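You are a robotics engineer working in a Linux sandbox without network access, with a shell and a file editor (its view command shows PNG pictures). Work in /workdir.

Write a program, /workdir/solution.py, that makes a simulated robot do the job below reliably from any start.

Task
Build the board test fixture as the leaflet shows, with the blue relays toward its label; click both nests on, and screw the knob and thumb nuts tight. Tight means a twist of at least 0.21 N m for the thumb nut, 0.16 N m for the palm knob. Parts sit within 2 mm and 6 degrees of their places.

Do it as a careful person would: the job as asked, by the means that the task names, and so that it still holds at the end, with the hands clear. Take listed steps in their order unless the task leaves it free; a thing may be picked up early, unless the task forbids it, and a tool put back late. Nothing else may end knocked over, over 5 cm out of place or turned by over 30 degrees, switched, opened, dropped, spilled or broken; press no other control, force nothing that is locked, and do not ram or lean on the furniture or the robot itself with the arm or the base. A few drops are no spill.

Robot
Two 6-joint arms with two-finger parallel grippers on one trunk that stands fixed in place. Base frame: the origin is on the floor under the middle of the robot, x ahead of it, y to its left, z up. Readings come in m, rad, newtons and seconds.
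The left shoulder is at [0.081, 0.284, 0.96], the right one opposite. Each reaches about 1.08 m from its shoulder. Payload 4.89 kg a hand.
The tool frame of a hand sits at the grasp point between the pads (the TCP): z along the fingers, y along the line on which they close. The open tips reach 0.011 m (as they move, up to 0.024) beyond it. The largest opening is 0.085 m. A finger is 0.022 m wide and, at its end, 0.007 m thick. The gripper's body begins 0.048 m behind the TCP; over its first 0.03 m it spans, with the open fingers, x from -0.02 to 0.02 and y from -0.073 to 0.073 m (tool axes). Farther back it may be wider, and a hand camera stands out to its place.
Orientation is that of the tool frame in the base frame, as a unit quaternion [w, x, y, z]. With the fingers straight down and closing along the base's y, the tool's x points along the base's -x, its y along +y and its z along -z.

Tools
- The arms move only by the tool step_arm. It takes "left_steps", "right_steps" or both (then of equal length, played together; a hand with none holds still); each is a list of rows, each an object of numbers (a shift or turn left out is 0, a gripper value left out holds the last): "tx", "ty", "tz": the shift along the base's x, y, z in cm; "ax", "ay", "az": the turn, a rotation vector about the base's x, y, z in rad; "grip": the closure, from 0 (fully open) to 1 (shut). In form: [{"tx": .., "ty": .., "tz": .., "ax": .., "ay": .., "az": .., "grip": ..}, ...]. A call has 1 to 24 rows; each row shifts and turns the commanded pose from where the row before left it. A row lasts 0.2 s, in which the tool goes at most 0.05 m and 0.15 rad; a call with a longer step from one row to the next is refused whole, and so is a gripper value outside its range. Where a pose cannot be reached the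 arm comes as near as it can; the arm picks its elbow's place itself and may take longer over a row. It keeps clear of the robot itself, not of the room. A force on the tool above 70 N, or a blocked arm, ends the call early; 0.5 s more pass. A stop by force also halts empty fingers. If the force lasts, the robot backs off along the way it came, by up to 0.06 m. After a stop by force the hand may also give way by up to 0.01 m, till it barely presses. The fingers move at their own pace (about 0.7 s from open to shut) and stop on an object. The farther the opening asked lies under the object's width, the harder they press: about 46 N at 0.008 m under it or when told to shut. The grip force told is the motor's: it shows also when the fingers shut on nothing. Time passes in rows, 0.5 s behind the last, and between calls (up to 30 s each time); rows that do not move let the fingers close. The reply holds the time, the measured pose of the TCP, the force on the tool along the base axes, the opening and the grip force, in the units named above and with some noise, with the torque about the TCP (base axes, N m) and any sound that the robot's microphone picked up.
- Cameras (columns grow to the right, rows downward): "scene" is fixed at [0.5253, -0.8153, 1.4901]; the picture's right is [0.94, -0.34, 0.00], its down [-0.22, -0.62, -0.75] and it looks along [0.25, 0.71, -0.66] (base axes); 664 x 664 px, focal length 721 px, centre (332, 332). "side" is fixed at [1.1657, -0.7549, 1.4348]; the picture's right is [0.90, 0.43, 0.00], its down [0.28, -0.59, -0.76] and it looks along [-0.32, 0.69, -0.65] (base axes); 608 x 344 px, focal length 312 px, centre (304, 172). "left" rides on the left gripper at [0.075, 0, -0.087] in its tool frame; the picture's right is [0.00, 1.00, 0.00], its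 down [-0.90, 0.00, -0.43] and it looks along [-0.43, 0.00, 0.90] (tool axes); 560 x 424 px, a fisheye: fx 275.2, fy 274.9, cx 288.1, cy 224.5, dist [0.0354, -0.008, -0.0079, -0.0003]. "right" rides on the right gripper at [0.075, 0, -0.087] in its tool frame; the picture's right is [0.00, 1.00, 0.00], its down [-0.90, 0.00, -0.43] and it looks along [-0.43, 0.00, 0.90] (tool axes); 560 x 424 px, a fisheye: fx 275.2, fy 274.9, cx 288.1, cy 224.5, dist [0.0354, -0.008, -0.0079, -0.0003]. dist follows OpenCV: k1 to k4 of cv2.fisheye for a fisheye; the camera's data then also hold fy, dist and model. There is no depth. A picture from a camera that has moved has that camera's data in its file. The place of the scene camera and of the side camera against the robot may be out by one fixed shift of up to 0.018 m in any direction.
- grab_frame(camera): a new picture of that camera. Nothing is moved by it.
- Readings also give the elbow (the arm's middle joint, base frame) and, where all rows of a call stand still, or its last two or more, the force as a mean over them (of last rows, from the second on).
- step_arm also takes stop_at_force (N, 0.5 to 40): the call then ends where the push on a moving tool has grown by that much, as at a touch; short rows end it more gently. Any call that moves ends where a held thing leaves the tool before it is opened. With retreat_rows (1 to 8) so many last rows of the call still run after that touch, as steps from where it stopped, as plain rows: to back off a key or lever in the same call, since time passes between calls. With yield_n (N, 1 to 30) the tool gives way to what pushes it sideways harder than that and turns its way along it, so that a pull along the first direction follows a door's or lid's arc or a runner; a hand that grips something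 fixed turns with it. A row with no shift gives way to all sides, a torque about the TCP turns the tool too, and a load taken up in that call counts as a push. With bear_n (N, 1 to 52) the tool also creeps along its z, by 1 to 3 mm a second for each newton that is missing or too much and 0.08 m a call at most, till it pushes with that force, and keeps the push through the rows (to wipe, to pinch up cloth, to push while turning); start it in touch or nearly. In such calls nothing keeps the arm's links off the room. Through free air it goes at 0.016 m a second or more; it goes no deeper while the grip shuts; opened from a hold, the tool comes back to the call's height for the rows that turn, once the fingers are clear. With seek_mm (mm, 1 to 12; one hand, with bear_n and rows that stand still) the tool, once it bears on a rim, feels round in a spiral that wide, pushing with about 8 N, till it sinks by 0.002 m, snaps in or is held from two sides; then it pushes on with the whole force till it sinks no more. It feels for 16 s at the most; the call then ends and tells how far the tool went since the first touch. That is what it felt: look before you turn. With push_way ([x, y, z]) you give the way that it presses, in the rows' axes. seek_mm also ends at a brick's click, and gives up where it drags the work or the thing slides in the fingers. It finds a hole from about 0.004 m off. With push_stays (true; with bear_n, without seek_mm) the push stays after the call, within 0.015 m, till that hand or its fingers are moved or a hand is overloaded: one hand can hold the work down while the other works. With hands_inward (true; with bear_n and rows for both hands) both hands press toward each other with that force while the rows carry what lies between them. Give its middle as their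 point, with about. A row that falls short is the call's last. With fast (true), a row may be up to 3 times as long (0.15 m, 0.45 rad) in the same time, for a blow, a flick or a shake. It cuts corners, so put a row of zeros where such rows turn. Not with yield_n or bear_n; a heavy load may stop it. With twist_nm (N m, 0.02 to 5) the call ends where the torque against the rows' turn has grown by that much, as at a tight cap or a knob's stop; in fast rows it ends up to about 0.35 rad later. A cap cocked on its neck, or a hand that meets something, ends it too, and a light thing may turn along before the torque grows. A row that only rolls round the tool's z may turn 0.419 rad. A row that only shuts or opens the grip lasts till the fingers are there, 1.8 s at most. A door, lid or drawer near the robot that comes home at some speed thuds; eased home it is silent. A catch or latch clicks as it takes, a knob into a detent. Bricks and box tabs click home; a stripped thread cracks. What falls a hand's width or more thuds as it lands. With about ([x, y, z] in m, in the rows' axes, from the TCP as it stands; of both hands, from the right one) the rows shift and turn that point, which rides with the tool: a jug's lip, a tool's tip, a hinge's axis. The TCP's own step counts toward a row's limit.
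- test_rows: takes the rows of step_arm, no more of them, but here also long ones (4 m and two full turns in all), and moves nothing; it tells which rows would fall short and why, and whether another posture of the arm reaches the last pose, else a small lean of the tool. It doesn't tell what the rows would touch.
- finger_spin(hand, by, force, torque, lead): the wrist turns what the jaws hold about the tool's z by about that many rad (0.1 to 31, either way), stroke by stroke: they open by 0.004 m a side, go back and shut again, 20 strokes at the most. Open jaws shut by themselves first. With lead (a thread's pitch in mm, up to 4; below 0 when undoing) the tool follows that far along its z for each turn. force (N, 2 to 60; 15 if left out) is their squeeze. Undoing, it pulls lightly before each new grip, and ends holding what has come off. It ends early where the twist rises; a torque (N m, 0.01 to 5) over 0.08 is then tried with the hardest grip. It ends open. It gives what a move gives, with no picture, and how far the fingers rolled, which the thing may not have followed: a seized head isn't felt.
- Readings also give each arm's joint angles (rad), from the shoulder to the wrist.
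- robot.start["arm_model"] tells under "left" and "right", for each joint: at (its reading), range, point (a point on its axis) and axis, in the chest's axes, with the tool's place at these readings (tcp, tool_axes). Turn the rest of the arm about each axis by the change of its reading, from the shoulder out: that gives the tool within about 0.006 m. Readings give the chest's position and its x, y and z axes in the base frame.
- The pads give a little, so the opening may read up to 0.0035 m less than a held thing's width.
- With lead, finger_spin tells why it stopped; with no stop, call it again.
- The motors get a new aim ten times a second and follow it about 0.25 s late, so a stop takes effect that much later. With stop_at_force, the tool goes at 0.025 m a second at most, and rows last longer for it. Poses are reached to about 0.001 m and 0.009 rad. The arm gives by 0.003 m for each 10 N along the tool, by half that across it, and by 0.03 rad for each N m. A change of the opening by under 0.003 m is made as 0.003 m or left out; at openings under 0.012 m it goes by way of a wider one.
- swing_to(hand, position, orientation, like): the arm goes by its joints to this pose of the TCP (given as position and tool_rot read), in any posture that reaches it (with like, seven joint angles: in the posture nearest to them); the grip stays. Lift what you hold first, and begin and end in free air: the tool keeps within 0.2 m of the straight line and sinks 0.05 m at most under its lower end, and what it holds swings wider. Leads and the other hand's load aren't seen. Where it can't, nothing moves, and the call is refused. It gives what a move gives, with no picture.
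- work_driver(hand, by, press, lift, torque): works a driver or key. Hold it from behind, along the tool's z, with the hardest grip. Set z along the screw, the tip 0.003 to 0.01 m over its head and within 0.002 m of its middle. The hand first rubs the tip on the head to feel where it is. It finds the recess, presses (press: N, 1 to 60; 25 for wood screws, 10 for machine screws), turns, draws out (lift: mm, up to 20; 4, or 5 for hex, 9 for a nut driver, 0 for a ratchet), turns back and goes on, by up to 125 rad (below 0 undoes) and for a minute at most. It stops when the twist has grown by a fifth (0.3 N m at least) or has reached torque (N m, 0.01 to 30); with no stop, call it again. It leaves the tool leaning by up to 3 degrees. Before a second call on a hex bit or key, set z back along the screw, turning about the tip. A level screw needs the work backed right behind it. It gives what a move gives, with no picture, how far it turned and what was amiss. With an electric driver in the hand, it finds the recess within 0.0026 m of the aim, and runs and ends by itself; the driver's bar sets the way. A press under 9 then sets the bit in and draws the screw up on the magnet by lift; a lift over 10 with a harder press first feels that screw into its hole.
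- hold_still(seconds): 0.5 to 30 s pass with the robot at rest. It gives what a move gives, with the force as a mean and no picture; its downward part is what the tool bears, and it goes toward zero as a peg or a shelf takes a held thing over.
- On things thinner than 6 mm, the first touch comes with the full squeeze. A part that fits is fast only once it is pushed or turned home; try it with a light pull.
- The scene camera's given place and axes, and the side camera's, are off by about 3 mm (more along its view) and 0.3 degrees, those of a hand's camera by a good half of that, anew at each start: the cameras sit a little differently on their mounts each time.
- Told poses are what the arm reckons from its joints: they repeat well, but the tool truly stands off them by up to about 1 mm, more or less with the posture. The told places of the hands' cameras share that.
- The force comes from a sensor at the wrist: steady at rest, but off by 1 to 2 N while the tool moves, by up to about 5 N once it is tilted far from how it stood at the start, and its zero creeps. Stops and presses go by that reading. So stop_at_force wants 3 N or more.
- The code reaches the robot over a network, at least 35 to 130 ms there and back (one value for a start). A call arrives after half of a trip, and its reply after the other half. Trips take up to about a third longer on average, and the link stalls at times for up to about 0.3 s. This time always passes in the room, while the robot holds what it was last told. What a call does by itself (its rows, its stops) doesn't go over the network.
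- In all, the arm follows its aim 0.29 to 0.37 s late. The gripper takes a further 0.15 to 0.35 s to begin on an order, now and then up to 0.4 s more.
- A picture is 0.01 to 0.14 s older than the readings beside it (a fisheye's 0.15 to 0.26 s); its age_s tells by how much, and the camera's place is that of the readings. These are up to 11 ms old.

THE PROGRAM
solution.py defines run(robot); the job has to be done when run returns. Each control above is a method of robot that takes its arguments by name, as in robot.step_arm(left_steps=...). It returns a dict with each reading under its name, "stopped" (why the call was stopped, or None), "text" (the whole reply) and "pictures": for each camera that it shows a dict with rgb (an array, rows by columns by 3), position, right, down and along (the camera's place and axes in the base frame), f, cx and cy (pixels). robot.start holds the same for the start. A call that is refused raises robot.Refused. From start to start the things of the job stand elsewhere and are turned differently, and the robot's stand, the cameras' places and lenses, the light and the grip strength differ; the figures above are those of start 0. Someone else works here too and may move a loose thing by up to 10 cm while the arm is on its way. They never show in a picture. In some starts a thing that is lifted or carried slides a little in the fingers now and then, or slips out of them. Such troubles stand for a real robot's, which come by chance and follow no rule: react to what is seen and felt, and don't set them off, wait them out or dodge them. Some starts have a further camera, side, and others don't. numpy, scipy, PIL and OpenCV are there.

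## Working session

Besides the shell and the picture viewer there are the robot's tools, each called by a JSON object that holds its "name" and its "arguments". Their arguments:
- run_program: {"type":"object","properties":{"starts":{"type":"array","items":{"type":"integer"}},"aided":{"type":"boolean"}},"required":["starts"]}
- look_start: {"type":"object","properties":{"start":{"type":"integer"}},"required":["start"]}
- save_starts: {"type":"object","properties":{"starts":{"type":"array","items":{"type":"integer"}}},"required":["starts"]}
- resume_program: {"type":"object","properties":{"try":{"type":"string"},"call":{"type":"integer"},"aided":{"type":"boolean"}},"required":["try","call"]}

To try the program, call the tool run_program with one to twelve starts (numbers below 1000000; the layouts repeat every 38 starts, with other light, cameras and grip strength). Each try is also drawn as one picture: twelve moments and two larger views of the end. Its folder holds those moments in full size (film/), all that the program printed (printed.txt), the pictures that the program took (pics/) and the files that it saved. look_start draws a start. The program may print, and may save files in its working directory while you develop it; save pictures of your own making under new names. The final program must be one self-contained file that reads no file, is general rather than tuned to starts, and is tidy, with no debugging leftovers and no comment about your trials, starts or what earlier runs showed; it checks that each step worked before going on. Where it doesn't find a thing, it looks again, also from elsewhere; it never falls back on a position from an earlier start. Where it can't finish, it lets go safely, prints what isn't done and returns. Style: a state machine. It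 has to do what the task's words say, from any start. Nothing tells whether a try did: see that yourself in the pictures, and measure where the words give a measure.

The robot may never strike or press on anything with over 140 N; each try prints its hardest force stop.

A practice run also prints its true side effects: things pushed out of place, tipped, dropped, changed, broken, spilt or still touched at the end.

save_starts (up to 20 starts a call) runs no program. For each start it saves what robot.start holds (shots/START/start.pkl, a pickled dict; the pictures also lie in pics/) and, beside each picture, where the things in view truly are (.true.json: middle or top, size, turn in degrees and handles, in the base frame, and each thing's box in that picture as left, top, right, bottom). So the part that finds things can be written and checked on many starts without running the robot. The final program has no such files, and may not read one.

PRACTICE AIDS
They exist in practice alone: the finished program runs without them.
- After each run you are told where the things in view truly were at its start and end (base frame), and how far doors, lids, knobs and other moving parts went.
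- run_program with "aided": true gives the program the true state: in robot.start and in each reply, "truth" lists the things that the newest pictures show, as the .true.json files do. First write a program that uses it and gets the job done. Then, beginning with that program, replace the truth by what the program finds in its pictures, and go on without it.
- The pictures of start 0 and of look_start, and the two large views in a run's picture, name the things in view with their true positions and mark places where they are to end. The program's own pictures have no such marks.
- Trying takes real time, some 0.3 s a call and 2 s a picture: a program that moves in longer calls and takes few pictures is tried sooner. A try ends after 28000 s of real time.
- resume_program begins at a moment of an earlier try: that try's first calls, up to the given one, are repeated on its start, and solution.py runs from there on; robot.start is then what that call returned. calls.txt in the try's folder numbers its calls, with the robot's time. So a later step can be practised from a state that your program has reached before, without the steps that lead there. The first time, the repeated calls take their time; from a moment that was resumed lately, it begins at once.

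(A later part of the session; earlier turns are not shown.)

```bash
cd /workdir; cat src/a_geometry.py src/b1_hand.py src/b2_parts.py src/b3_kinds.py
```

```text
import itertools
from dataclasses import dataclass, replace
from functools import cached_property, lru_cache

import cv2
import numpy as np
from scipy.spatial.transform import Rotation

MM = 0.001
DEG = np.pi / 180
X, Y, Z = np.eye(3)
HANDS = ("left", "right")
BENCH = 0.74
UNTRACKED = "plain"


# ---------------------------------------------------------------- poses

def unit(v):
    return v / np.maximum(np.linalg.norm(v, axis=-1, keepdims=True), 1e-12)


def frame(rot=np.eye(3), at=(0, 0, 0)):
    pose = np.eye(4)
    pose[:3, :3], pose[:3, 3] = rot, at
    return pose


def shift(by):
    return frame(at=by)


def raised(pose, height):
    return shift(Z * height) @ pose


def turn(vector):
    return frame(cv2.Rodrigues(np.asarray(vector, float))[0])


def inverse(pose):
    return np.linalg.inv(pose)


def apply(pose, points):
    """Carries points by one pose or by a stack of poses."""
    moved = points @ np.swapaxes(pose[..., :3, :3], -1, -2)
    return moved + (pose[:3, 3] if pose.ndim == 2 else pose[..., None, :3, 3])


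def nudged(pose, step):
    """Shifts a pose and turns it about its own origin, in the outer axes."""
    return frame(turn(step[3:6])[:3, :3] @ pose[:3, :3], pose[:3, 3] + step[:3])


def gap(a, b):
    """The step that nudges pose a into pose b."""
    spin = Rotation.from_matrix(b[:3, :3] @ a[:3, :3].T).as_rotvec()
    return np.r_[b[:3, 3] - a[:3, 3], spin]


def aligned(pose, own_axis, direction):
    """Turns a pose the shortest way until one of its axes points along direction."""
    now = pose[:3, :3] @ own_axis
    about = np.cross(now, direction)
    angle = np.arctan2(np.linalg.norm(about), now @ direction)
    return nudged(pose, np.r_[0, 0, 0, unit(about) * angle])


def grid(*axes):
    return np.stack(np.meshgrid(*axes, indexing="ij"), -1).reshape(-1, len(axes))


def ramp(value, zero, one):
    return np.clip((value - zero) / (one - zero), 0, 1)


# ---------------------------------------------------------------- shapes

class Solid:
    """A convex body of one paint, given as a stack of rings of corners."""

    def __init__(self, rings, paint):
        self.rings, self.paint = np.asarray(rings, float) * MM, paint
        self.corners = self.rings.reshape(-1, 3)
        self.middle = (self.corners.min(0) + self.corners.max(0)) / 2
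        self.radius = np.linalg.norm(self.corners - self.middle, axis=1).max()
        around = np.roll(self.rings, -1, 1) - self.rings
        self.sides = unit(np.cross(around[:-1], np.diff(self.rings, axis=0)))
        self.up = unit(np.cross(around[0, 0], around[0, 1]))
        self.normals = np.vstack([self.sides.reshape(-1, 3), -self.up, self.up])
        self.levels = (self.corners @ self.normals.T).max(0)

    def edges(self):
        """Yields both ends of each edge and the normals of the faces that meet there."""
        count = self.rings.shape[1]
        faces = [[-self.up] * count, *self.sides, [self.up] * count]
        for k, ring in enumerate(self.rings):
            for i in range(count):
                yield ring[i], ring[(i + 1) % count], faces[k][i], faces[k + 1][i]
                if k:
                    yield self.rings[k - 1][i], ring[i], faces[k][i - 1], faces[k][i]

    @cached_property
    def patches(self):
        """Groups of points whose hulls make up the solid, each small enough to stay convex in a fisheye."""
        if self.radius < 0.1:
            return self.corners[None]
        slices = np.linspace(self.rings[:, [0, 3]], self.rings[:, [1, 2]], 9).reshape(9, -1, 3)
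        return np.concatenate([slices[:-1], slices[1:]], 1)

    def contains(self, points):
        return (points @ self.normals.T < self.levels).all(-1)

    def entry(self, origins, rays):
        """How far each ray goes until it enters; infinite where it misses."""
        slope = rays @ self.normals.T
        slope = np.where(np.abs(slope) < 1e-9, 1e-9, slope)
        run = (self.levels - origins @ self.normals.T) / slope
        enters = np.where(slope < 0, run, 0).max(-1)
        leaves = np.where(slope > 0, run, np.inf).min(-1)
        return np.where(enters < leaves, enters, np.inf)


def rectangle(length, width, z, at=(0, 0)):
    return [(at[0] + i * length / 2, at[1] + j * width / 2, z)
            for i, j in ((1, 1), (-1, 1), (-1, -1), (1, -1))]


def circle(diameter, z, at=(0, 0), sides=20):
    return [(at[0] + diameter / 2 * np.cos(a), at[1] + diameter / 2 * np.sin(a), z)
            for a in np.arange(sides) * 2 * np.pi / sides]


def box(paint, length, width, low, high, at=(0, 0)):
    return Solid([rectangle(length, width, z, at) for z in (low, high)], paint)


def hollow_box(paint, length, width, low, high, hole_length, hole_width):
    ends = [box(paint, (length - hole_length) / 2, hole_width, low, high, (side * (length + hole_length) / 4, 0))
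            for side in (1, -1)]
    return ends + [box(paint, length, (width - hole_width) / 2, low, high, (0, side * (width + hole_width) / 4))
                   for side in (1, -1)]


def lathe(paint, profile, at=(0, 0), sides=20):
    """A turned body from pairs of height and diameter."""
    return Solid([circle(diameter, z, at, sides) for z, diameter in profile], paint)


class Shape:
    """Solids, plus flat outlines (holes, labels) that face the way they wind."""

    def __init__(self, solids, marks=(), spacing=None, creases=True):
        self.solids, self.marks = solids, marks
        self.corners = np.vstack([solid.corners for solid in solids])
        self.middle = (self.corners.min(0) + self.corners.max(0)) / 2
        self.radius = np.linalg.norm(self.corners - self.middle, axis=1).max()
        spacing = spacing or self.radius / 22.2 + 0.5 * MM
        edges = [(*edge, solid.paint) for solid in solids if solid.paint != UNTRACKED
                 for edge in solid.edges()]
        for mark in marks:
            mark = np.asarray(mark) * MM
            facing = unit(np.cross(mark[1] - mark[0], mark[2] - mark[1]))
            edges += [(a, b, facing, facing, "mark") for a, b in zip(mark, np.roll(mark, -1, 0))]
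        samples = []
        for a, b, *rest in edges:
            count = int(np.linalg.norm(b - a) / spacing) + 1
            samples += [(a + (b - a) * (k + 0.5) / count, unit(b - a), *rest) for k in range(count)]
        columns = list(map(np.array, zip(*samples)))
        real = ~self._seams(*columns)
        self.points, self.along, self.face_a, self.face_b, self.paint = (column[real] for column in columns)
        self.marked = self.paint == "mark"
        self.sharp = creases & ((self.face_a * self.face_b).sum(1) < 0.6)

    def _seams(self, points, along, face_a, face_b, paint):
        """The edge points at which a solid goes on flush into another of its paint."""
        filled = 0
        for a, b in itertools.product((0.04 * MM, -0.04 * MM), repeat=2):
            beside = points + a * face_a + b * face_b
            filled += np.any([solid.contains(beside) & (paint == solid.paint) for solid in self.solids], 0)
        return (np.abs((face_a * face_b).sum(1)) < 0.1) & (filled % 2 == 0)


def joined(bodies):
    """One shape made of several (shape, pose)."""
    return Shape([Solid(apply(pose, solid.rings) / MM, solid.paint) for shape, pose in bodies for solid in shape.solids],
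                 [apply(pose, np.multiply(mark, MM)) / MM for shape, pose in bodies for mark in shape.marks])


@lru_cache(64)
def cloud(shape, spacing=4 * MM):
    """Points spread over the edges and faces of a shape."""
    points = []
    for solid in shape.solids:
        points += [np.linspace(a, b, int(np.linalg.norm(b - a) / spacing) + 2) for a, b, _, _ in solid.edges()]
        lattice = grid(*(np.arange(low, high, spacing) for low, high in zip(solid.corners.min(0), solid.corners.max(0))))
        outside = lattice @ solid.normals.T - solid.levels
        depth = outside.max(1, keepdims=True)
        points.append((lattice - depth * solid.normals[outside.argmax(1)])[np.abs(depth[:, 0] / spacing + 0.49) < 0.5])
    return np.unique(np.vstack(points).round(4), axis=0)


def distance_to(bodies, points):
    """Roughly how far points lie outside the bench and some (shape, pose); negative inside."""
    distance = points[:, 2] - BENCH
    for shape, pose in bodies:
        local = apply(inverse(pose), points)
        for solid in shape.solids if np.linalg.norm(local - shape.middle, axis=1).min() < shape.radius + 0.01 else ():
            distance = np.minimum(distance, (local @ solid.normals.T - solid.levels).max(1))
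    return distance


def first_hits(bodies, eye, rays):
    """For each ray: distance, paint and index of the first (shape, pose) that it meets."""
    depth = np.full(len(rays), np.inf)
    paint = np.full(len(rays), "", "U8")
    owner = np.full(len(rays), -1)
    for index, (shape, pose) in enumerate(bodies):
        origin, local = apply(inverse(pose), eye), rays @ pose[:3, :3]

        def passing(ball):
            offset = ball.middle - origin
            slack = offset @ offset - ball.radius ** 2
            return np.flatnonzero(local @ offset > (np.sqrt(slack) if slack > 0 else -1))

        for solid in shape.solids if len(passing(shape)) else ():
            near = passing(solid)
            if len(near):
                run = solid.entry(origin, local[near])
                closer = run < depth[near]
                near = near[closer]
                depth[near], paint[near], owner[near] = run[closer], solid.paint, index
    return depth, paint, owner


# ---------------------------------------------------------------- the gripper's shape

OPEN = 0.0852


def tip_length(width):
    """How far the finger tips reach beyond the TCP at an opening."""
    return np.sqrt(0.0575 ** 2 - (width / 2 - 0.0057) ** 2) - 0.0334


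def gripper_link(side, joints, half_width):
    """A flat piece of a finger, drawn round joints given as the tool's y, z and a radius."""
    corners = [(side * (y + r * np.cos(a)), z + r * np.sin(a))
               for y, z, r in joints for a in np.arange(8) * np.pi / 4]
    outline = cv2.convexHull(np.array(corners, np.float32))[:, 0]
    return Solid([[(x, y, z) for y, z in outline] for x in (-half_width, half_width)], UNTRACKED)


def hand_shape(width):
    return hand_shape_mm(round(width / MM, 1))


@lru_cache(64)
def hand_shape_mm(opening):
    half, tip = opening / 2, tip_length(opening * MM) / MM
    swing = np.arcsin((half - 5.7) / 57.5) - 0.57
    pivot, knuckle, heel = (13.2, -77.9, 6.5), (half + 7.5, tip - 44.5, 6.2), (half + 25.5, tip - 51, 5.2)
    crank = (30.6 + 31.8 * np.cos(swing), -84 - 31.8 * np.sin(swing), 6)
    solids = [Solid([rectangle(70, 84, -90), rectangle(40, 66, -57), rectangle(30, 46, -52)], UNTRACKED)]
    for side in (1, -1):
        pad = [rectangle(length, 6.6, tip - back, (0, side * (half + 3.4)))
               for back, length in ((37.4, 22), (3.4, 22), (0, 16))]
        solids += [Solid(pad, "black"),
                   gripper_link(side, [(half + 8.5, tip - 18, 3), (half + 9.5, tip - 44, 3)], 7.5),
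                   gripper_link(side, [knuckle, heel], 13.5),
                   gripper_link(side, [knuckle, pivot], 19.5),
                   gripper_link(side, [heel, crank], 13.5)]
    return Shape(solids, spacing=1.5 * MM, creases=False)


# ---------------------------------------------------------------- the parts' shapes, in mm

POSTS = ((74, 0), (-74, 0))
PEGS = ((31, 0), (-31, 0))
WINDOWS = ((26, 0), (-26, 0))
CORNERS = ((52, 19), (52, -19), (-52, 19), (-52, -19))

BASE = Shape([box("slate", 190, 100, 3, 17), box("white", 110, 11, 17, 17.2, (0, -41)),
              *(lathe("metal", [(17, 10), (84, 10), (85, 8.4)], at) for at in POSTS),
              *(lathe("metal", [(85, 7.4), (103, 7.4)], at) for at in POSTS),
              *(lathe("brass", [(17, 8), (20, 8)], at) for at in PEGS),
              *(lathe("brass", [(20, 4), (26, 3)], at, 8) for at in PEGS)],
             [circle(6.5, 17, at) for at in CORNERS])
BOARD = Shape([box("green", 76, 44, 0, 1.6), box("orange", 40, 9, 1.6, 12, (0, 15.5)),
               *(box("blue", 15, 19.4, 1.6, 16.6, (x, -9)) for x in (10, -10))],
              [circle(4.6, 1.6, at) for at in PEGS])
PILLAR = Shape([lathe("brass", [(7, 13.86), (33, 13.86)], sides=6),
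                lathe("brass", [(0, 3.8), (2, 6), (7, 6)], sides=12),
                lathe("brass", [(33, 6), (38, 6), (40, 3.8)], sides=12)])
PROBE_PLATE = Shape([box("orange", 170, 58, 0, 8)],
                    [*(circle(10.6, 8, at) for at in POSTS), *(circle(6.7, 8, at) for at in CORNERS),
                     *(rectangle(14.4, 20.4, 8, at) for at in WINDOWS)])
BLOCK = Shape([box("beige", 20, 28, 10, 17), box("beige", 14, 20, 0, 10)])
NEST = Shape(hollow_box("blue", 40, 54, 0, 8, 20.7, 28.8) + hollow_box("blue", 40, 54, 8, 10.7, 25.7, 45.7))
SLEEVE = Shape([lathe("red", [(0, 20), (30, 20)])], [circle(10.6, 30)])
PRESS_PLATE = Shape([box("metal", 170, 40, 0, 8), lathe("metal", [(8, 6), (19, 6)])],
                    [*(circle(10.6, 8, at) for at in POSTS), *(circle(7.4, 8, at) for at in WINDOWS)])
PIN = Shape([lathe("white", [(22, 14), (31.1, 14), (32, 12.2)]), lathe("white", [(0, 4), (5, 7), (22, 7)], sides=12)])
KNOB = Shape([lathe("green", [(19, 30), (28.4, 30), (31.4, 22), (32.4, 10)], sides=12),
              lathe("green", [(0, 15), (19, 15)])])
NUT = Shape([lathe("black", [(4.5, 28), (14.6, 28)], sides=12), lathe("black", [(0, 16), (4.5, 16)])],
            [circle(8.4, 14.6)])

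RACK = Shape([box("cream", 200, 100, 0, 19)])
TRAY = Shape([box("cream", 150, 252, 0, 5.5, (0, -94)), box("cream", 48, 24, 5.5, 16, (0, -181.5)),
              *(box("cream", 10, 154, 5.5, 20, (x, -45)) for x in (42, -42))])
LEAFLET = Shape([Solid([rectangle(420, 180, 0, (0, 90)), rectangle(420, 6, 258, (0, 152))], "print")])


# ---------------------------------------------------------------- what is known of each kind of thing

ROUND = 24


class Grip:
    """Two opposite faces of a part, and how far below their middle the finger tips go; given in mm."""

    def __init__(self, middle, axis, width, breadth, height, depth):
        self.middle, self.axis, self.width, self.depth = np.multiply(middle, MM), axis, width * MM, depth * MM
        steps = np.linspace(-0.5, 0.5, 9) * MM
        self.face = self.middle + grid(steps * breadth, steps * height) @ [np.cross(axis, Z), Z]


@dataclass(eq=False)
class Kind:
    """A kind of thing and its seats in the base's axes, in mm.

    Counted up from its seat, a part meets it at lead_in, stands at rest until it is pushed or
    turned home, and may be let go at drop to slide the remaining way.
    """
    name: str
    shape: Shape
    paints: tuple
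    symmetry: int
    places: tuple = ((0, 0),)
    level: float = 0
    lead_in: float = 0
    rest: float = 0
    drop: float = 0
    grips: tuple = ()
    reversible: bool = False
    clicks: bool = False
    twist: float = 0

    def seats(self):
        return [shift(np.array([*place, self.level]) * MM) for place in self.places]

    def spins(self):
        return [turn(Z * 2 * np.pi * k / self.symmetry) for k in range(self.symmetry)]

    def attitudes(self):
        """The ways in which such a thing may lie, upright ones first."""
        if self.shape.radius > 0.06:
            tips = [0 * X]
        elif self.symmetry == ROUND:
            tips = [Y * angle for angle in (0, 25, 60, 90, 110, 180)[:4 if self.reversible else 6]]
        else:
            tips = [0 * X, 180 * X, 90 * X, 90 * Y, -90 * X, -90 * Y][:6 if self.symmetry == 1 else 4]
        return [turn(Z * yaw * DEG) @ turn(tip * DEG) for tip in tips
                for yaw in range(0, 360 if tip.sum() % 180 else 360 // self.symmetry, 15)]


FIXTURE = Kind("base", BASE, ("slate", "white"), 1)
PARTS_RACK = Kind("rack", RACK, ("cream",), 2)
PLATE_TRAY = Kind("tray", TRAY, ("cream",), 1)
STEPS = (
    Kind("relay board", BOARD, ("green", "blue", "orange"), 1, level=20, lead_in=7,
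         grips=(Grip((0, -8, 11), X, 35, 14, 11, 6.5), Grip((0, 0.65, 8), Y, 38.7, 16, 7, 4))),
    Kind("pillar", PILLAR, ("brass",), ROUND, CORNERS, level=10, lead_in=7, reversible=True,
         grips=(Grip((0, 0, 26), Y, 13, 2, 14, 7.5),)),
    Kind("probe plate", PROBE_PLATE, ("orange",), 2, level=43, lead_in=60,
         grips=tuple(Grip((x, 0, 4), Y, 58, 16, 8, 8) for x in (0, 20, -20))),
    Kind("probe block", BLOCK, ("beige",), 2, WINDOWS, level=41, lead_in=10, drop=3,
         grips=(Grip((0, 0, 14.5), X, 20, 12, 5, 3.5), Grip((0, 0, 14.5), Y, 28, 12, 5, 3.5))),
    Kind("nest", NEST, ("blue",), 2, WINDOWS, level=51.3, lead_in=8, rest=1.8, clicks=True,
         grips=(Grip((0, 0, 6.5), Y, 54, 14, 8, 4.5), Grip((0, 0, 6.5), X, 40, 14, 8, 4.5))),
    Kind("sleeve", SLEEVE, ("red",), ROUND, POSTS, level=51, lead_in=52, drop=10, reversible=True,
         grips=(Grip((0, 0, 22), Y, 20, 2, 14, 8),)),
    Kind("press plate", PRESS_PLATE, ("metal",), 2, level=81, lead_in=22,
         grips=tuple(Grip((x, 0, 4), Y, 40, 16, 8, 8) for x in (0, 20, -20))),
    Kind("presser pin", PIN, ("white",), ROUND, WINDOWS, level=67, lead_in=22, drop=10,
         grips=(Grip((0, 0, 27.5), Y, 14, 2, 7, 4.5),)),
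    Kind("palm knob", KNOB, ("green",), ROUND, level=89, lead_in=11, rest=6.5, twist=0.16,
         grips=(Grip((0, 0, 24), Y, 29.5, 4, 9, 7),)),
    Kind("thumb nut", NUT, ("black",), ROUND, POSTS, level=89, lead_in=14, rest=7.3, twist=0.21,
         grips=(Grip((0, 0, 10), Y, 27.5, 4, 9, 7),)),
)
KINDS = {kind.shape: kind for kind in (FIXTURE, PARTS_RACK, PLATE_TRAY, *STEPS)}
PLAINEST_FIRST = (PROBE_PLATE, PRESS_PLATE, RACK, TRAY, BOARD, NEST, KNOB, SLEEVE, BLOCK, PILLAR, NUT, PIN)
```

```bash
cd /workdir; cat src/c_view.py
```

```text
# ---------------------------------------------------------------- pictures

MOUNT = frame(np.array([[0, -0.90283, -0.43], [1, 0, 0], [0, -0.43, 0.90283]]), (0.0748, 0, -0.0872))


# For each paint: hue and its tolerance in degrees, the chroma at which it fades in and out, the least brightness.
PAINTS = {"red": (2, 13, (0.22, 0.4, 2, 3), 0), "orange": (28, 14, (0.17, 0.33, 2, 3), 0),
          "brass": (64, 17, (0.19, 0.32, 2, 3), 0), "beige": (65, 22, (0.11, 0.16, 0.27, 0.33), 0.75),
          "cream": (65, 40, (0.03, 0.055, 0.14, 0.2), 0.6), "green": (145, 40, (0.12, 0.26, 2, 3), 0),
          "blue": (244, 28, (0.15, 0.28, 2, 3), 0), "slate": (230, 45, (0.025, 0.05, 0.16, 0.24), 0),
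          "metal": (0, 360, (-2, -1, 0.05, 0.08), 0.7), "card": (50, 14, (0.2, 0.3, 2, 3), 0)}


def sample(image, pixels):
    """Bilinear look-up of an image at an array of (column, row) pairs."""
    grid = pixels.reshape(len(pixels), -1, 2).astype(np.float32)
    values = cv2.remap(image, grid, None, cv2.INTER_LINEAR, borderMode=cv2.BORDER_REPLICATE)
    return values.reshape(pixels.shape[:-1] + image.shape[2:])


class View:
    """One picture of a hand camera, with its colours taken relative to the bench's grey."""

    def __init__(self, hand, picture, tool, mount, width, cast=None, load=()):
        self.hand, self.picture, self.tool, self.width = hand, picture, tool, width
        self.pose = tool @ mount
        self.eye = self.pose[:3, 3]
        self.riders = [(hand_shape(width), tool), *((shape, tool @ pose) for shape, pose in load)]
        self.focal = np.array([picture["f"], picture["fy"]])
        self.centre = np.array([picture["cx"], picture["cy"]])
        self.angles = np.linspace(0, 1.45, 300)
        self.radii = self.angles * np.polyval([*picture["dist"][::-1], 1], self.angles ** 2)
        self.rgb = np.asarray(picture["rgb"])
        self.size = np.array(self.rgb.shape[1::-1])
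        self.open = self._open_area()
        patches = cv2.resize(self.rgb.astype(np.float32) + 2, tuple(self.size // 4), interpolation=cv2.INTER_AREA)
        usable = cv2.resize(self.open * 1.0, tuple(self.size // 4), interpolation=cv2.INTER_AREA) > 0.99
        self.cast = commonest_cast(patches[usable]) if cast is None else cast
        light = cv2.resize(bench_light(patches / self.cast, usable), tuple(self.size))
        red, green, blue = cv2.split(((self.rgb + 2.0) / self.cast / light[..., None]).astype(np.float32))
        self.contrast = cv2.merge([(red + green + blue) / 3, red - green, green - blue])
        grey, warm, yellow = cv2.split(cv2.GaussianBlur(self.contrast, (0, 0), 0.8))
        self.brightness = grey + np.maximum(np.maximum(2 * warm + yellow, yellow - warm), -warm - 2 * yellow) / 3
        self.chroma, self.hue = cv2.cartToPolar(warm, yellow, angleInDegrees=True)
        self.chroma /= self.brightness + 0.08
        self.paints = {}

    def _open_area(self):
        """The pixels inside the lens's circle that the hand and its load do not cover."""
        columns, rows = np.meshgrid(*map(np.arange, self.size))
        inside = np.hypot(columns - self.centre[0], rows - self.centre[1]) < 1.04 * self.focal[0]
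        return inside & (cv2.dilate(self.drawn(self.riders), np.ones((5, 5))) == 0)

    def project(self, points):
        local = (points - self.eye) @ self.pose[:3, :3]
        off_axis = np.hypot(local[..., 0], local[..., 1]) + 1e-12
        radius = np.interp(np.arctan2(off_axis, local[..., 2]), self.angles, self.radii)
        return self.centre + self.focal * local[..., :2] * (radius / off_axis)[..., None]

    def rays(self, pixels):
        flat = (pixels - self.centre) / self.focal
        angle = np.interp(np.linalg.norm(flat, axis=-1, keepdims=True), self.radii, self.angles)
        return np.concatenate([unit(flat) * np.sin(angle), np.cos(angle)], -1) @ self.pose[:3, :3].T

    def at_height(self, pixels, height):
        rays = self.rays(pixels)
        return self.eye + rays * (height - self.eye[2]) / np.minimum(rays[..., 2:], -1e-3)

    def in_frame(self, pixels, border=4):
        inside = ((pixels > border) & (pixels < self.size - 1 - border)).all(-1)
        return inside & (np.linalg.norm(pixels - self.centre, axis=-1) < 1.04 * self.focal[0] - border)

    def shows(self, points):
        pixels = self.project(points)
        cells = np.clip(np.rint(pixels).astype(int), 0, self.size - 1)
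        return self.in_frame(pixels) & self.open[cells[..., 1], cells[..., 0]]

    def scale(self, point):
        """Pixels for each metre at a point."""
        return self.focal[0] / np.linalg.norm(point - self.eye)

    def drawn(self, bodies, ink=lambda paint: 1, corner=(0, 0), zoom=1, canvas=None):
        """Draws the solids of some (shape, pose) from far to near, each in the ink of its paint."""
        canvas = np.zeros(self.size[::-1], np.uint8) if canvas is None else canvas
        solids = [(apply(pose, solid.patches), solid.paint) for shape, pose in bodies for solid in shape.solids]
        for patches, paint in sorted(solids, key=lambda solid: solid[0][0, -1, 2] + solid[0][0, 0, 2]):
            for pixels in np.rint((self.project(patches) - corner) * zoom * 8).astype(np.int32):
                cv2.fillConvexPoly(canvas, cv2.convexHull(pixels), ink(paint), shift=3)
        return canvas

    def hits(self, shape, pose, others, rays):
        """What rays meet first among a body (index 0), the hand with its load, and other bodies."""
        riders = [rider for rider in self.riders if rider[0] is not shape]
        return first_hits([(shape, pose), *riders, *others], self.eye, rays)

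    def paint(self, name):
        """How much each pixel looks like a paint, from 0 to 255."""
        if name not in self.paints:
            self.paints[name] = (self._likeness(name) * 255).astype(np.uint8)
        return self.paints[name]

    def _likeness(self, name):
        if name == "black":
            return ramp(self.brightness, 0.72, 0.52) * ramp(self.chroma, 0.17, 0.11)
        if name == "white":
            return ramp(self.brightness + 3 * self.chroma, 1.14, 1.36) * ramp(self.chroma, 0.14, 0.1)
        if name == "edge":
            return ramp(cv2.morphologyEx(self.brightness, cv2.MORPH_GRADIENT, np.ones((5, 5))), 0.06, 0.25)
        if name == "print":
            busy, papery = (cv2.blur(self.paint(cue) * self.open, (31, 31)) / 255 for cue in ("edge", "cream"))
            marked = ramp(8 * self.chroma + np.abs(self.brightness - 1), 0.3, 0.5)
            return marked * ramp(busy, 0.1, 0.3) * ramp(papery, 0.1, 0.25)
        hue, tolerance, chroma, least = PAINTS[name]
        return (ramp(np.abs((self.hue - hue + 180) % 360 - 180), 1.3 * tolerance, 0.7 * tolerance)
                * np.interp(self.chroma, chroma, (0, 1, 1, 0)) * ramp(self.brightness, least - 0.15, least + 0.1))


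def commonest_cast(colours):
    """The commonest colour, scaled to a green of one."""
    logs = np.log(colours)
    tones = np.c_[(logs[:, ::2] - logs[:, 1:2]) / 0.02, logs[:, 1] / 0.4]
    alike = np.abs(tones[::97, None] - tones[None]).max(-1) < 1
    return np.median((colours / colours[:, 1:2])[alike[alike.sum(1).argmax()]], axis=0)


def bench_light(colours, usable):
    """How bright the bench is, or would be, at each place of a picture."""
    grey = colours.mean(-1)
    neutral = usable * (ramp(np.ptp(colours, axis=-1) / grey, 0.05, 0.02) + 1e-3)
    counts, levels = np.histogram(np.log(grey), 40, (np.log(45), np.log(215)), weights=neutral)
    usual = np.exp(levels[np.convolve(counts, np.hanning(9), "same").argmax()] + 0.02)
    weight = neutral * ramp(np.abs(np.log(grey / usual)), 0.4, 0.25)
    return (cv2.GaussianBlur(weight * grey, (0, 0), 8) + 0.03 * usual) / (cv2.GaussianBlur(weight, (0, 0), 8) + 0.03)


# ---------------------------------------------------------------- fitting a shape to pictures

def seen_edges(view, shape, pose, others):
    """The edge points that a view shows: index, paint on either side, and weight."""
    points = apply(pose, shape.points)
    to_eye = unit(apply(inverse(pose), view.eye) - shape.points)
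    front_a, front_b = (shape.face_a * to_eye).sum(1), (shape.face_b * to_eye).sum(1)
    outline = front_a * front_b < 0
    inner = (shape.sharp | shape.marked) & (np.minimum(front_a, front_b) > 0.2)
    index = np.flatnonzero((outline | inner) & view.in_frame(view.project(points)))
    pixels, normals = edge_pixels(view, shape, pose, index)
    rays = view.rays(np.concatenate([pixels, pixels - 2 * normals, pixels + 2 * normals]))
    hits = view.hits(shape, pose, others, rays)
    depth, paint, owner = (values.reshape(3, -1) for values in hits)
    distance = np.linalg.norm(points[index] - view.eye, axis=1)
    crowded = ((owner[1:] > 0) & (depth[1:] < distance - 4 * MM)).any(0)
    seen = (depth[0] > distance - 0.6 * MM) & ~crowded
    paint = np.where((owner[1:] == 0) & (paint[1] != paint[2]), paint[1:], "")
    weight = np.where((paint != "").any(0) | shape.marked[index], 1.0, 0.3)
    seen &= (hits[1].reshape(3, -1)[1:] != UNTRACKED).all(0) | (owner[1:] > 0).any(0)
    return index[seen], paint[:, seen], weight[seen]


def edge_pixels(view, shape, pose, index):
    points = shape.points[index]
    pixels = view.project(apply(pose, points))
    along = unit(view.project(apply(pose, points + 1e-4 * shape.along[index])) - pixels)
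    return pixels, along[:, ::-1] * (1, -1)


def edge_offsets(view, pixels, normals, paints, reach):
    """How far along its normal each edge lies in the picture, and how plain it is there."""
    half = int(2 * reach) + 4
    steps = np.arange(-half, half + 1) * 0.5
    line = pixels[:, None] + steps[:, None] * normals[:, None]
    beside = (normals[:, ::-1] * (1, -1))[:, None]
    profile = sum(sample(view.contrast, line + k * beside) for k in (-1, 0, 1)) / 3
    change = profile[:, 4:] + profile[:, 3:-1] - profile[:, 1:-3] - profile[:, :-4]
    slope = np.linalg.norm(change, axis=-1)[:, 1:-1] / 3
    likeness = np.zeros(line.shape[:2])
    for side, sign in zip(paints, (1, -1)):
        for name in set(side) - {""}:
            likeness[side == name] += sign / 255 * sample(view.paint(name), line[side == name])
    agrees = np.clip(likeness[:, :-8] - likeness[:, 8:], -0.2, 1)
    before, here, after = slope[:, :-2], slope[:, 1:-1], slope[:, 2:]
    steps = steps[4:-4]
    plain = here ** 2 / (here ** 2 + 0.025 ** 2) * ((here >= before) & (here > after))
    merit = plain * here ** 0.3 * (0.35 + agrees) * np.exp(-0.7 * (steps / reach) ** 2)
    best = np.arange(len(pixels)), merit.argmax(1)
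    bend = np.minimum(before[best] + after[best] - 2 * here[best], -1e-6)
    return steps[best[1]] + np.clip(0.25 * (before[best] - after[best]) / bend, -0.3, 0.3), plain[best]


def leeway(shifts, turns, axes=np.eye(3)):
    """The weight of a prior pose that may be off by so many mm and degrees along given axes."""
    basis = np.kron(np.eye(2), axes)
    spread = np.r_[np.multiply(shifts, MM), np.multiply(turns, DEG)]
    return basis @ np.diag(spread ** -2.0) @ basis.T


FREE = leeway((20, 20, 20), (30, 30, 30))
LEVEL = leeway((20, 20, 0.5), (0.1, 0.1, 30))


def fit(shape, pose, views, prior=LEVEL, search=4 * MM, others=(), anchor=None):
    """Moves a pose until the shape's edges lie on the pictures' edges."""
    anchor = pose if anchor is None else anchor
    edges, bloom = {}, 0.0
    for stage, share in enumerate((1, 0.7, 0.45, 0.25, 0.1, 0)):
        rows, offsets, weights, tolerances = [], [], [], []
        for view in views:
            if stage % 2 == 0:
                edges[view] = seen_edges(view, shape, pose, others)
            index, paints, weight = edges[view]
            if len(index) < 3:
                continue
            reach = np.clip(share * search * view.scale(pose[:3, 3]), 1.5, 40)
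            pixels, normals = edge_pixels(view, shape, pose, index)
            offset, plain = edge_offsets(view, pixels, normals, paints, reach)
            points = apply(pose, shape.points[index])
            pull = ((view.project(points[:, None] + 1e-5 * np.eye(3)) - pixels[:, None])
                    * normals[:, None]).sum(-1) / 1e-5
            outward = (paints[0] != "") * 1.0 - (paints[1] != "")
            rows.append(np.c_[pull, np.cross(points - pose[:3, 3], pull), outward])
            offsets.append(offset - bloom * outward)
            weights.append(weight * plain * min(1, 60 / weight.sum()) / 0.5 ** 2)
            tolerances.append(np.full(len(index), 0.2 + 0.25 * reach))
        if not rows:
            break
        rows, offsets, weights, tolerances = map(np.concatenate, (rows, offsets, weights, tolerances))
        stiffness = np.pad(prior, (0, 1))
        stiffness[6, 6] = 0.15 ** -2 if share < 0.2 else 1e6
        back, step = np.r_[gap(pose, anchor), -bloom], np.zeros(7)
        for slack in (3, 2, 1, 1):
            weighted = rows.T * weights / (1 + ((offsets - rows @ step) / (slack * tolerances)) ** 2) ** 2
            step = np.linalg.solve(weighted @ rows + stiffness, weighted @ offsets + stiffness @ back)
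        pose, bloom = nudged(pose, step), bloom + step[6]
    return pose


def match(shape, pose, views, others=()):
    """How well the pictures bear out a pose, from 0 to 1, by its edges and by its paints."""
    scores, weights, seen = [(0, 0)], [1e-9], 0
    for view in views:
        index, paints, weight = seen_edges(view, shape, pose, others)
        if len(index) >= 6:
            offset, plain = edge_offsets(view, *edge_pixels(view, shape, pose, index), paints, 3)
            spread = 0.7 + 0.15 * MM * view.scale(pose[:3, 3])
            edges = np.average(plain * np.exp(-0.5 * (offset / spread) ** 2), weights=weight)
            scores.append((edges, paint_overlap(view, shape, pose, others)))
            weights.append(np.sqrt(weight.sum()) * view.scale(pose[:3, 3]))
            seen += len(index) / len(views)
    match.last = np.average(scores, 0, weights)
    return np.sqrt(np.prod(np.average(scores, 0, weights)) * ramp(seen, 0, 14))


def paint_overlap(view, shape, pose, others):
    """The share of a body that shows its paints, less what spills over its outline."""
    outline = view.project(apply(pose, shape.corners))
    rim = 0.2 * np.ptp(outline, axis=0).max()
    pixels = np.stack(np.meshgrid(*np.linspace(outline.min(0) - rim, outline.max(0) + rim, 26).T), -1).reshape(-1, 2)
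    pixels = pixels[view.in_frame(pixels)]
    _, paints, owner = view.hits(shape, pose, others, view.rays(pixels))
    shown = spilt = 0
    for name in set(paints[owner == 0]):
        likeness = sample(view.paint(name), pixels) / 255
        shown += likeness[(owner == 0) & (paints == name)].sum()
        spilt += likeness[owner < 0].sum() * (name != "metal") * np.mean(paints[owner == 0] == name)
    return shown / ((owner == 0).sum() + 0.7 * spilt + 1e-9)
```

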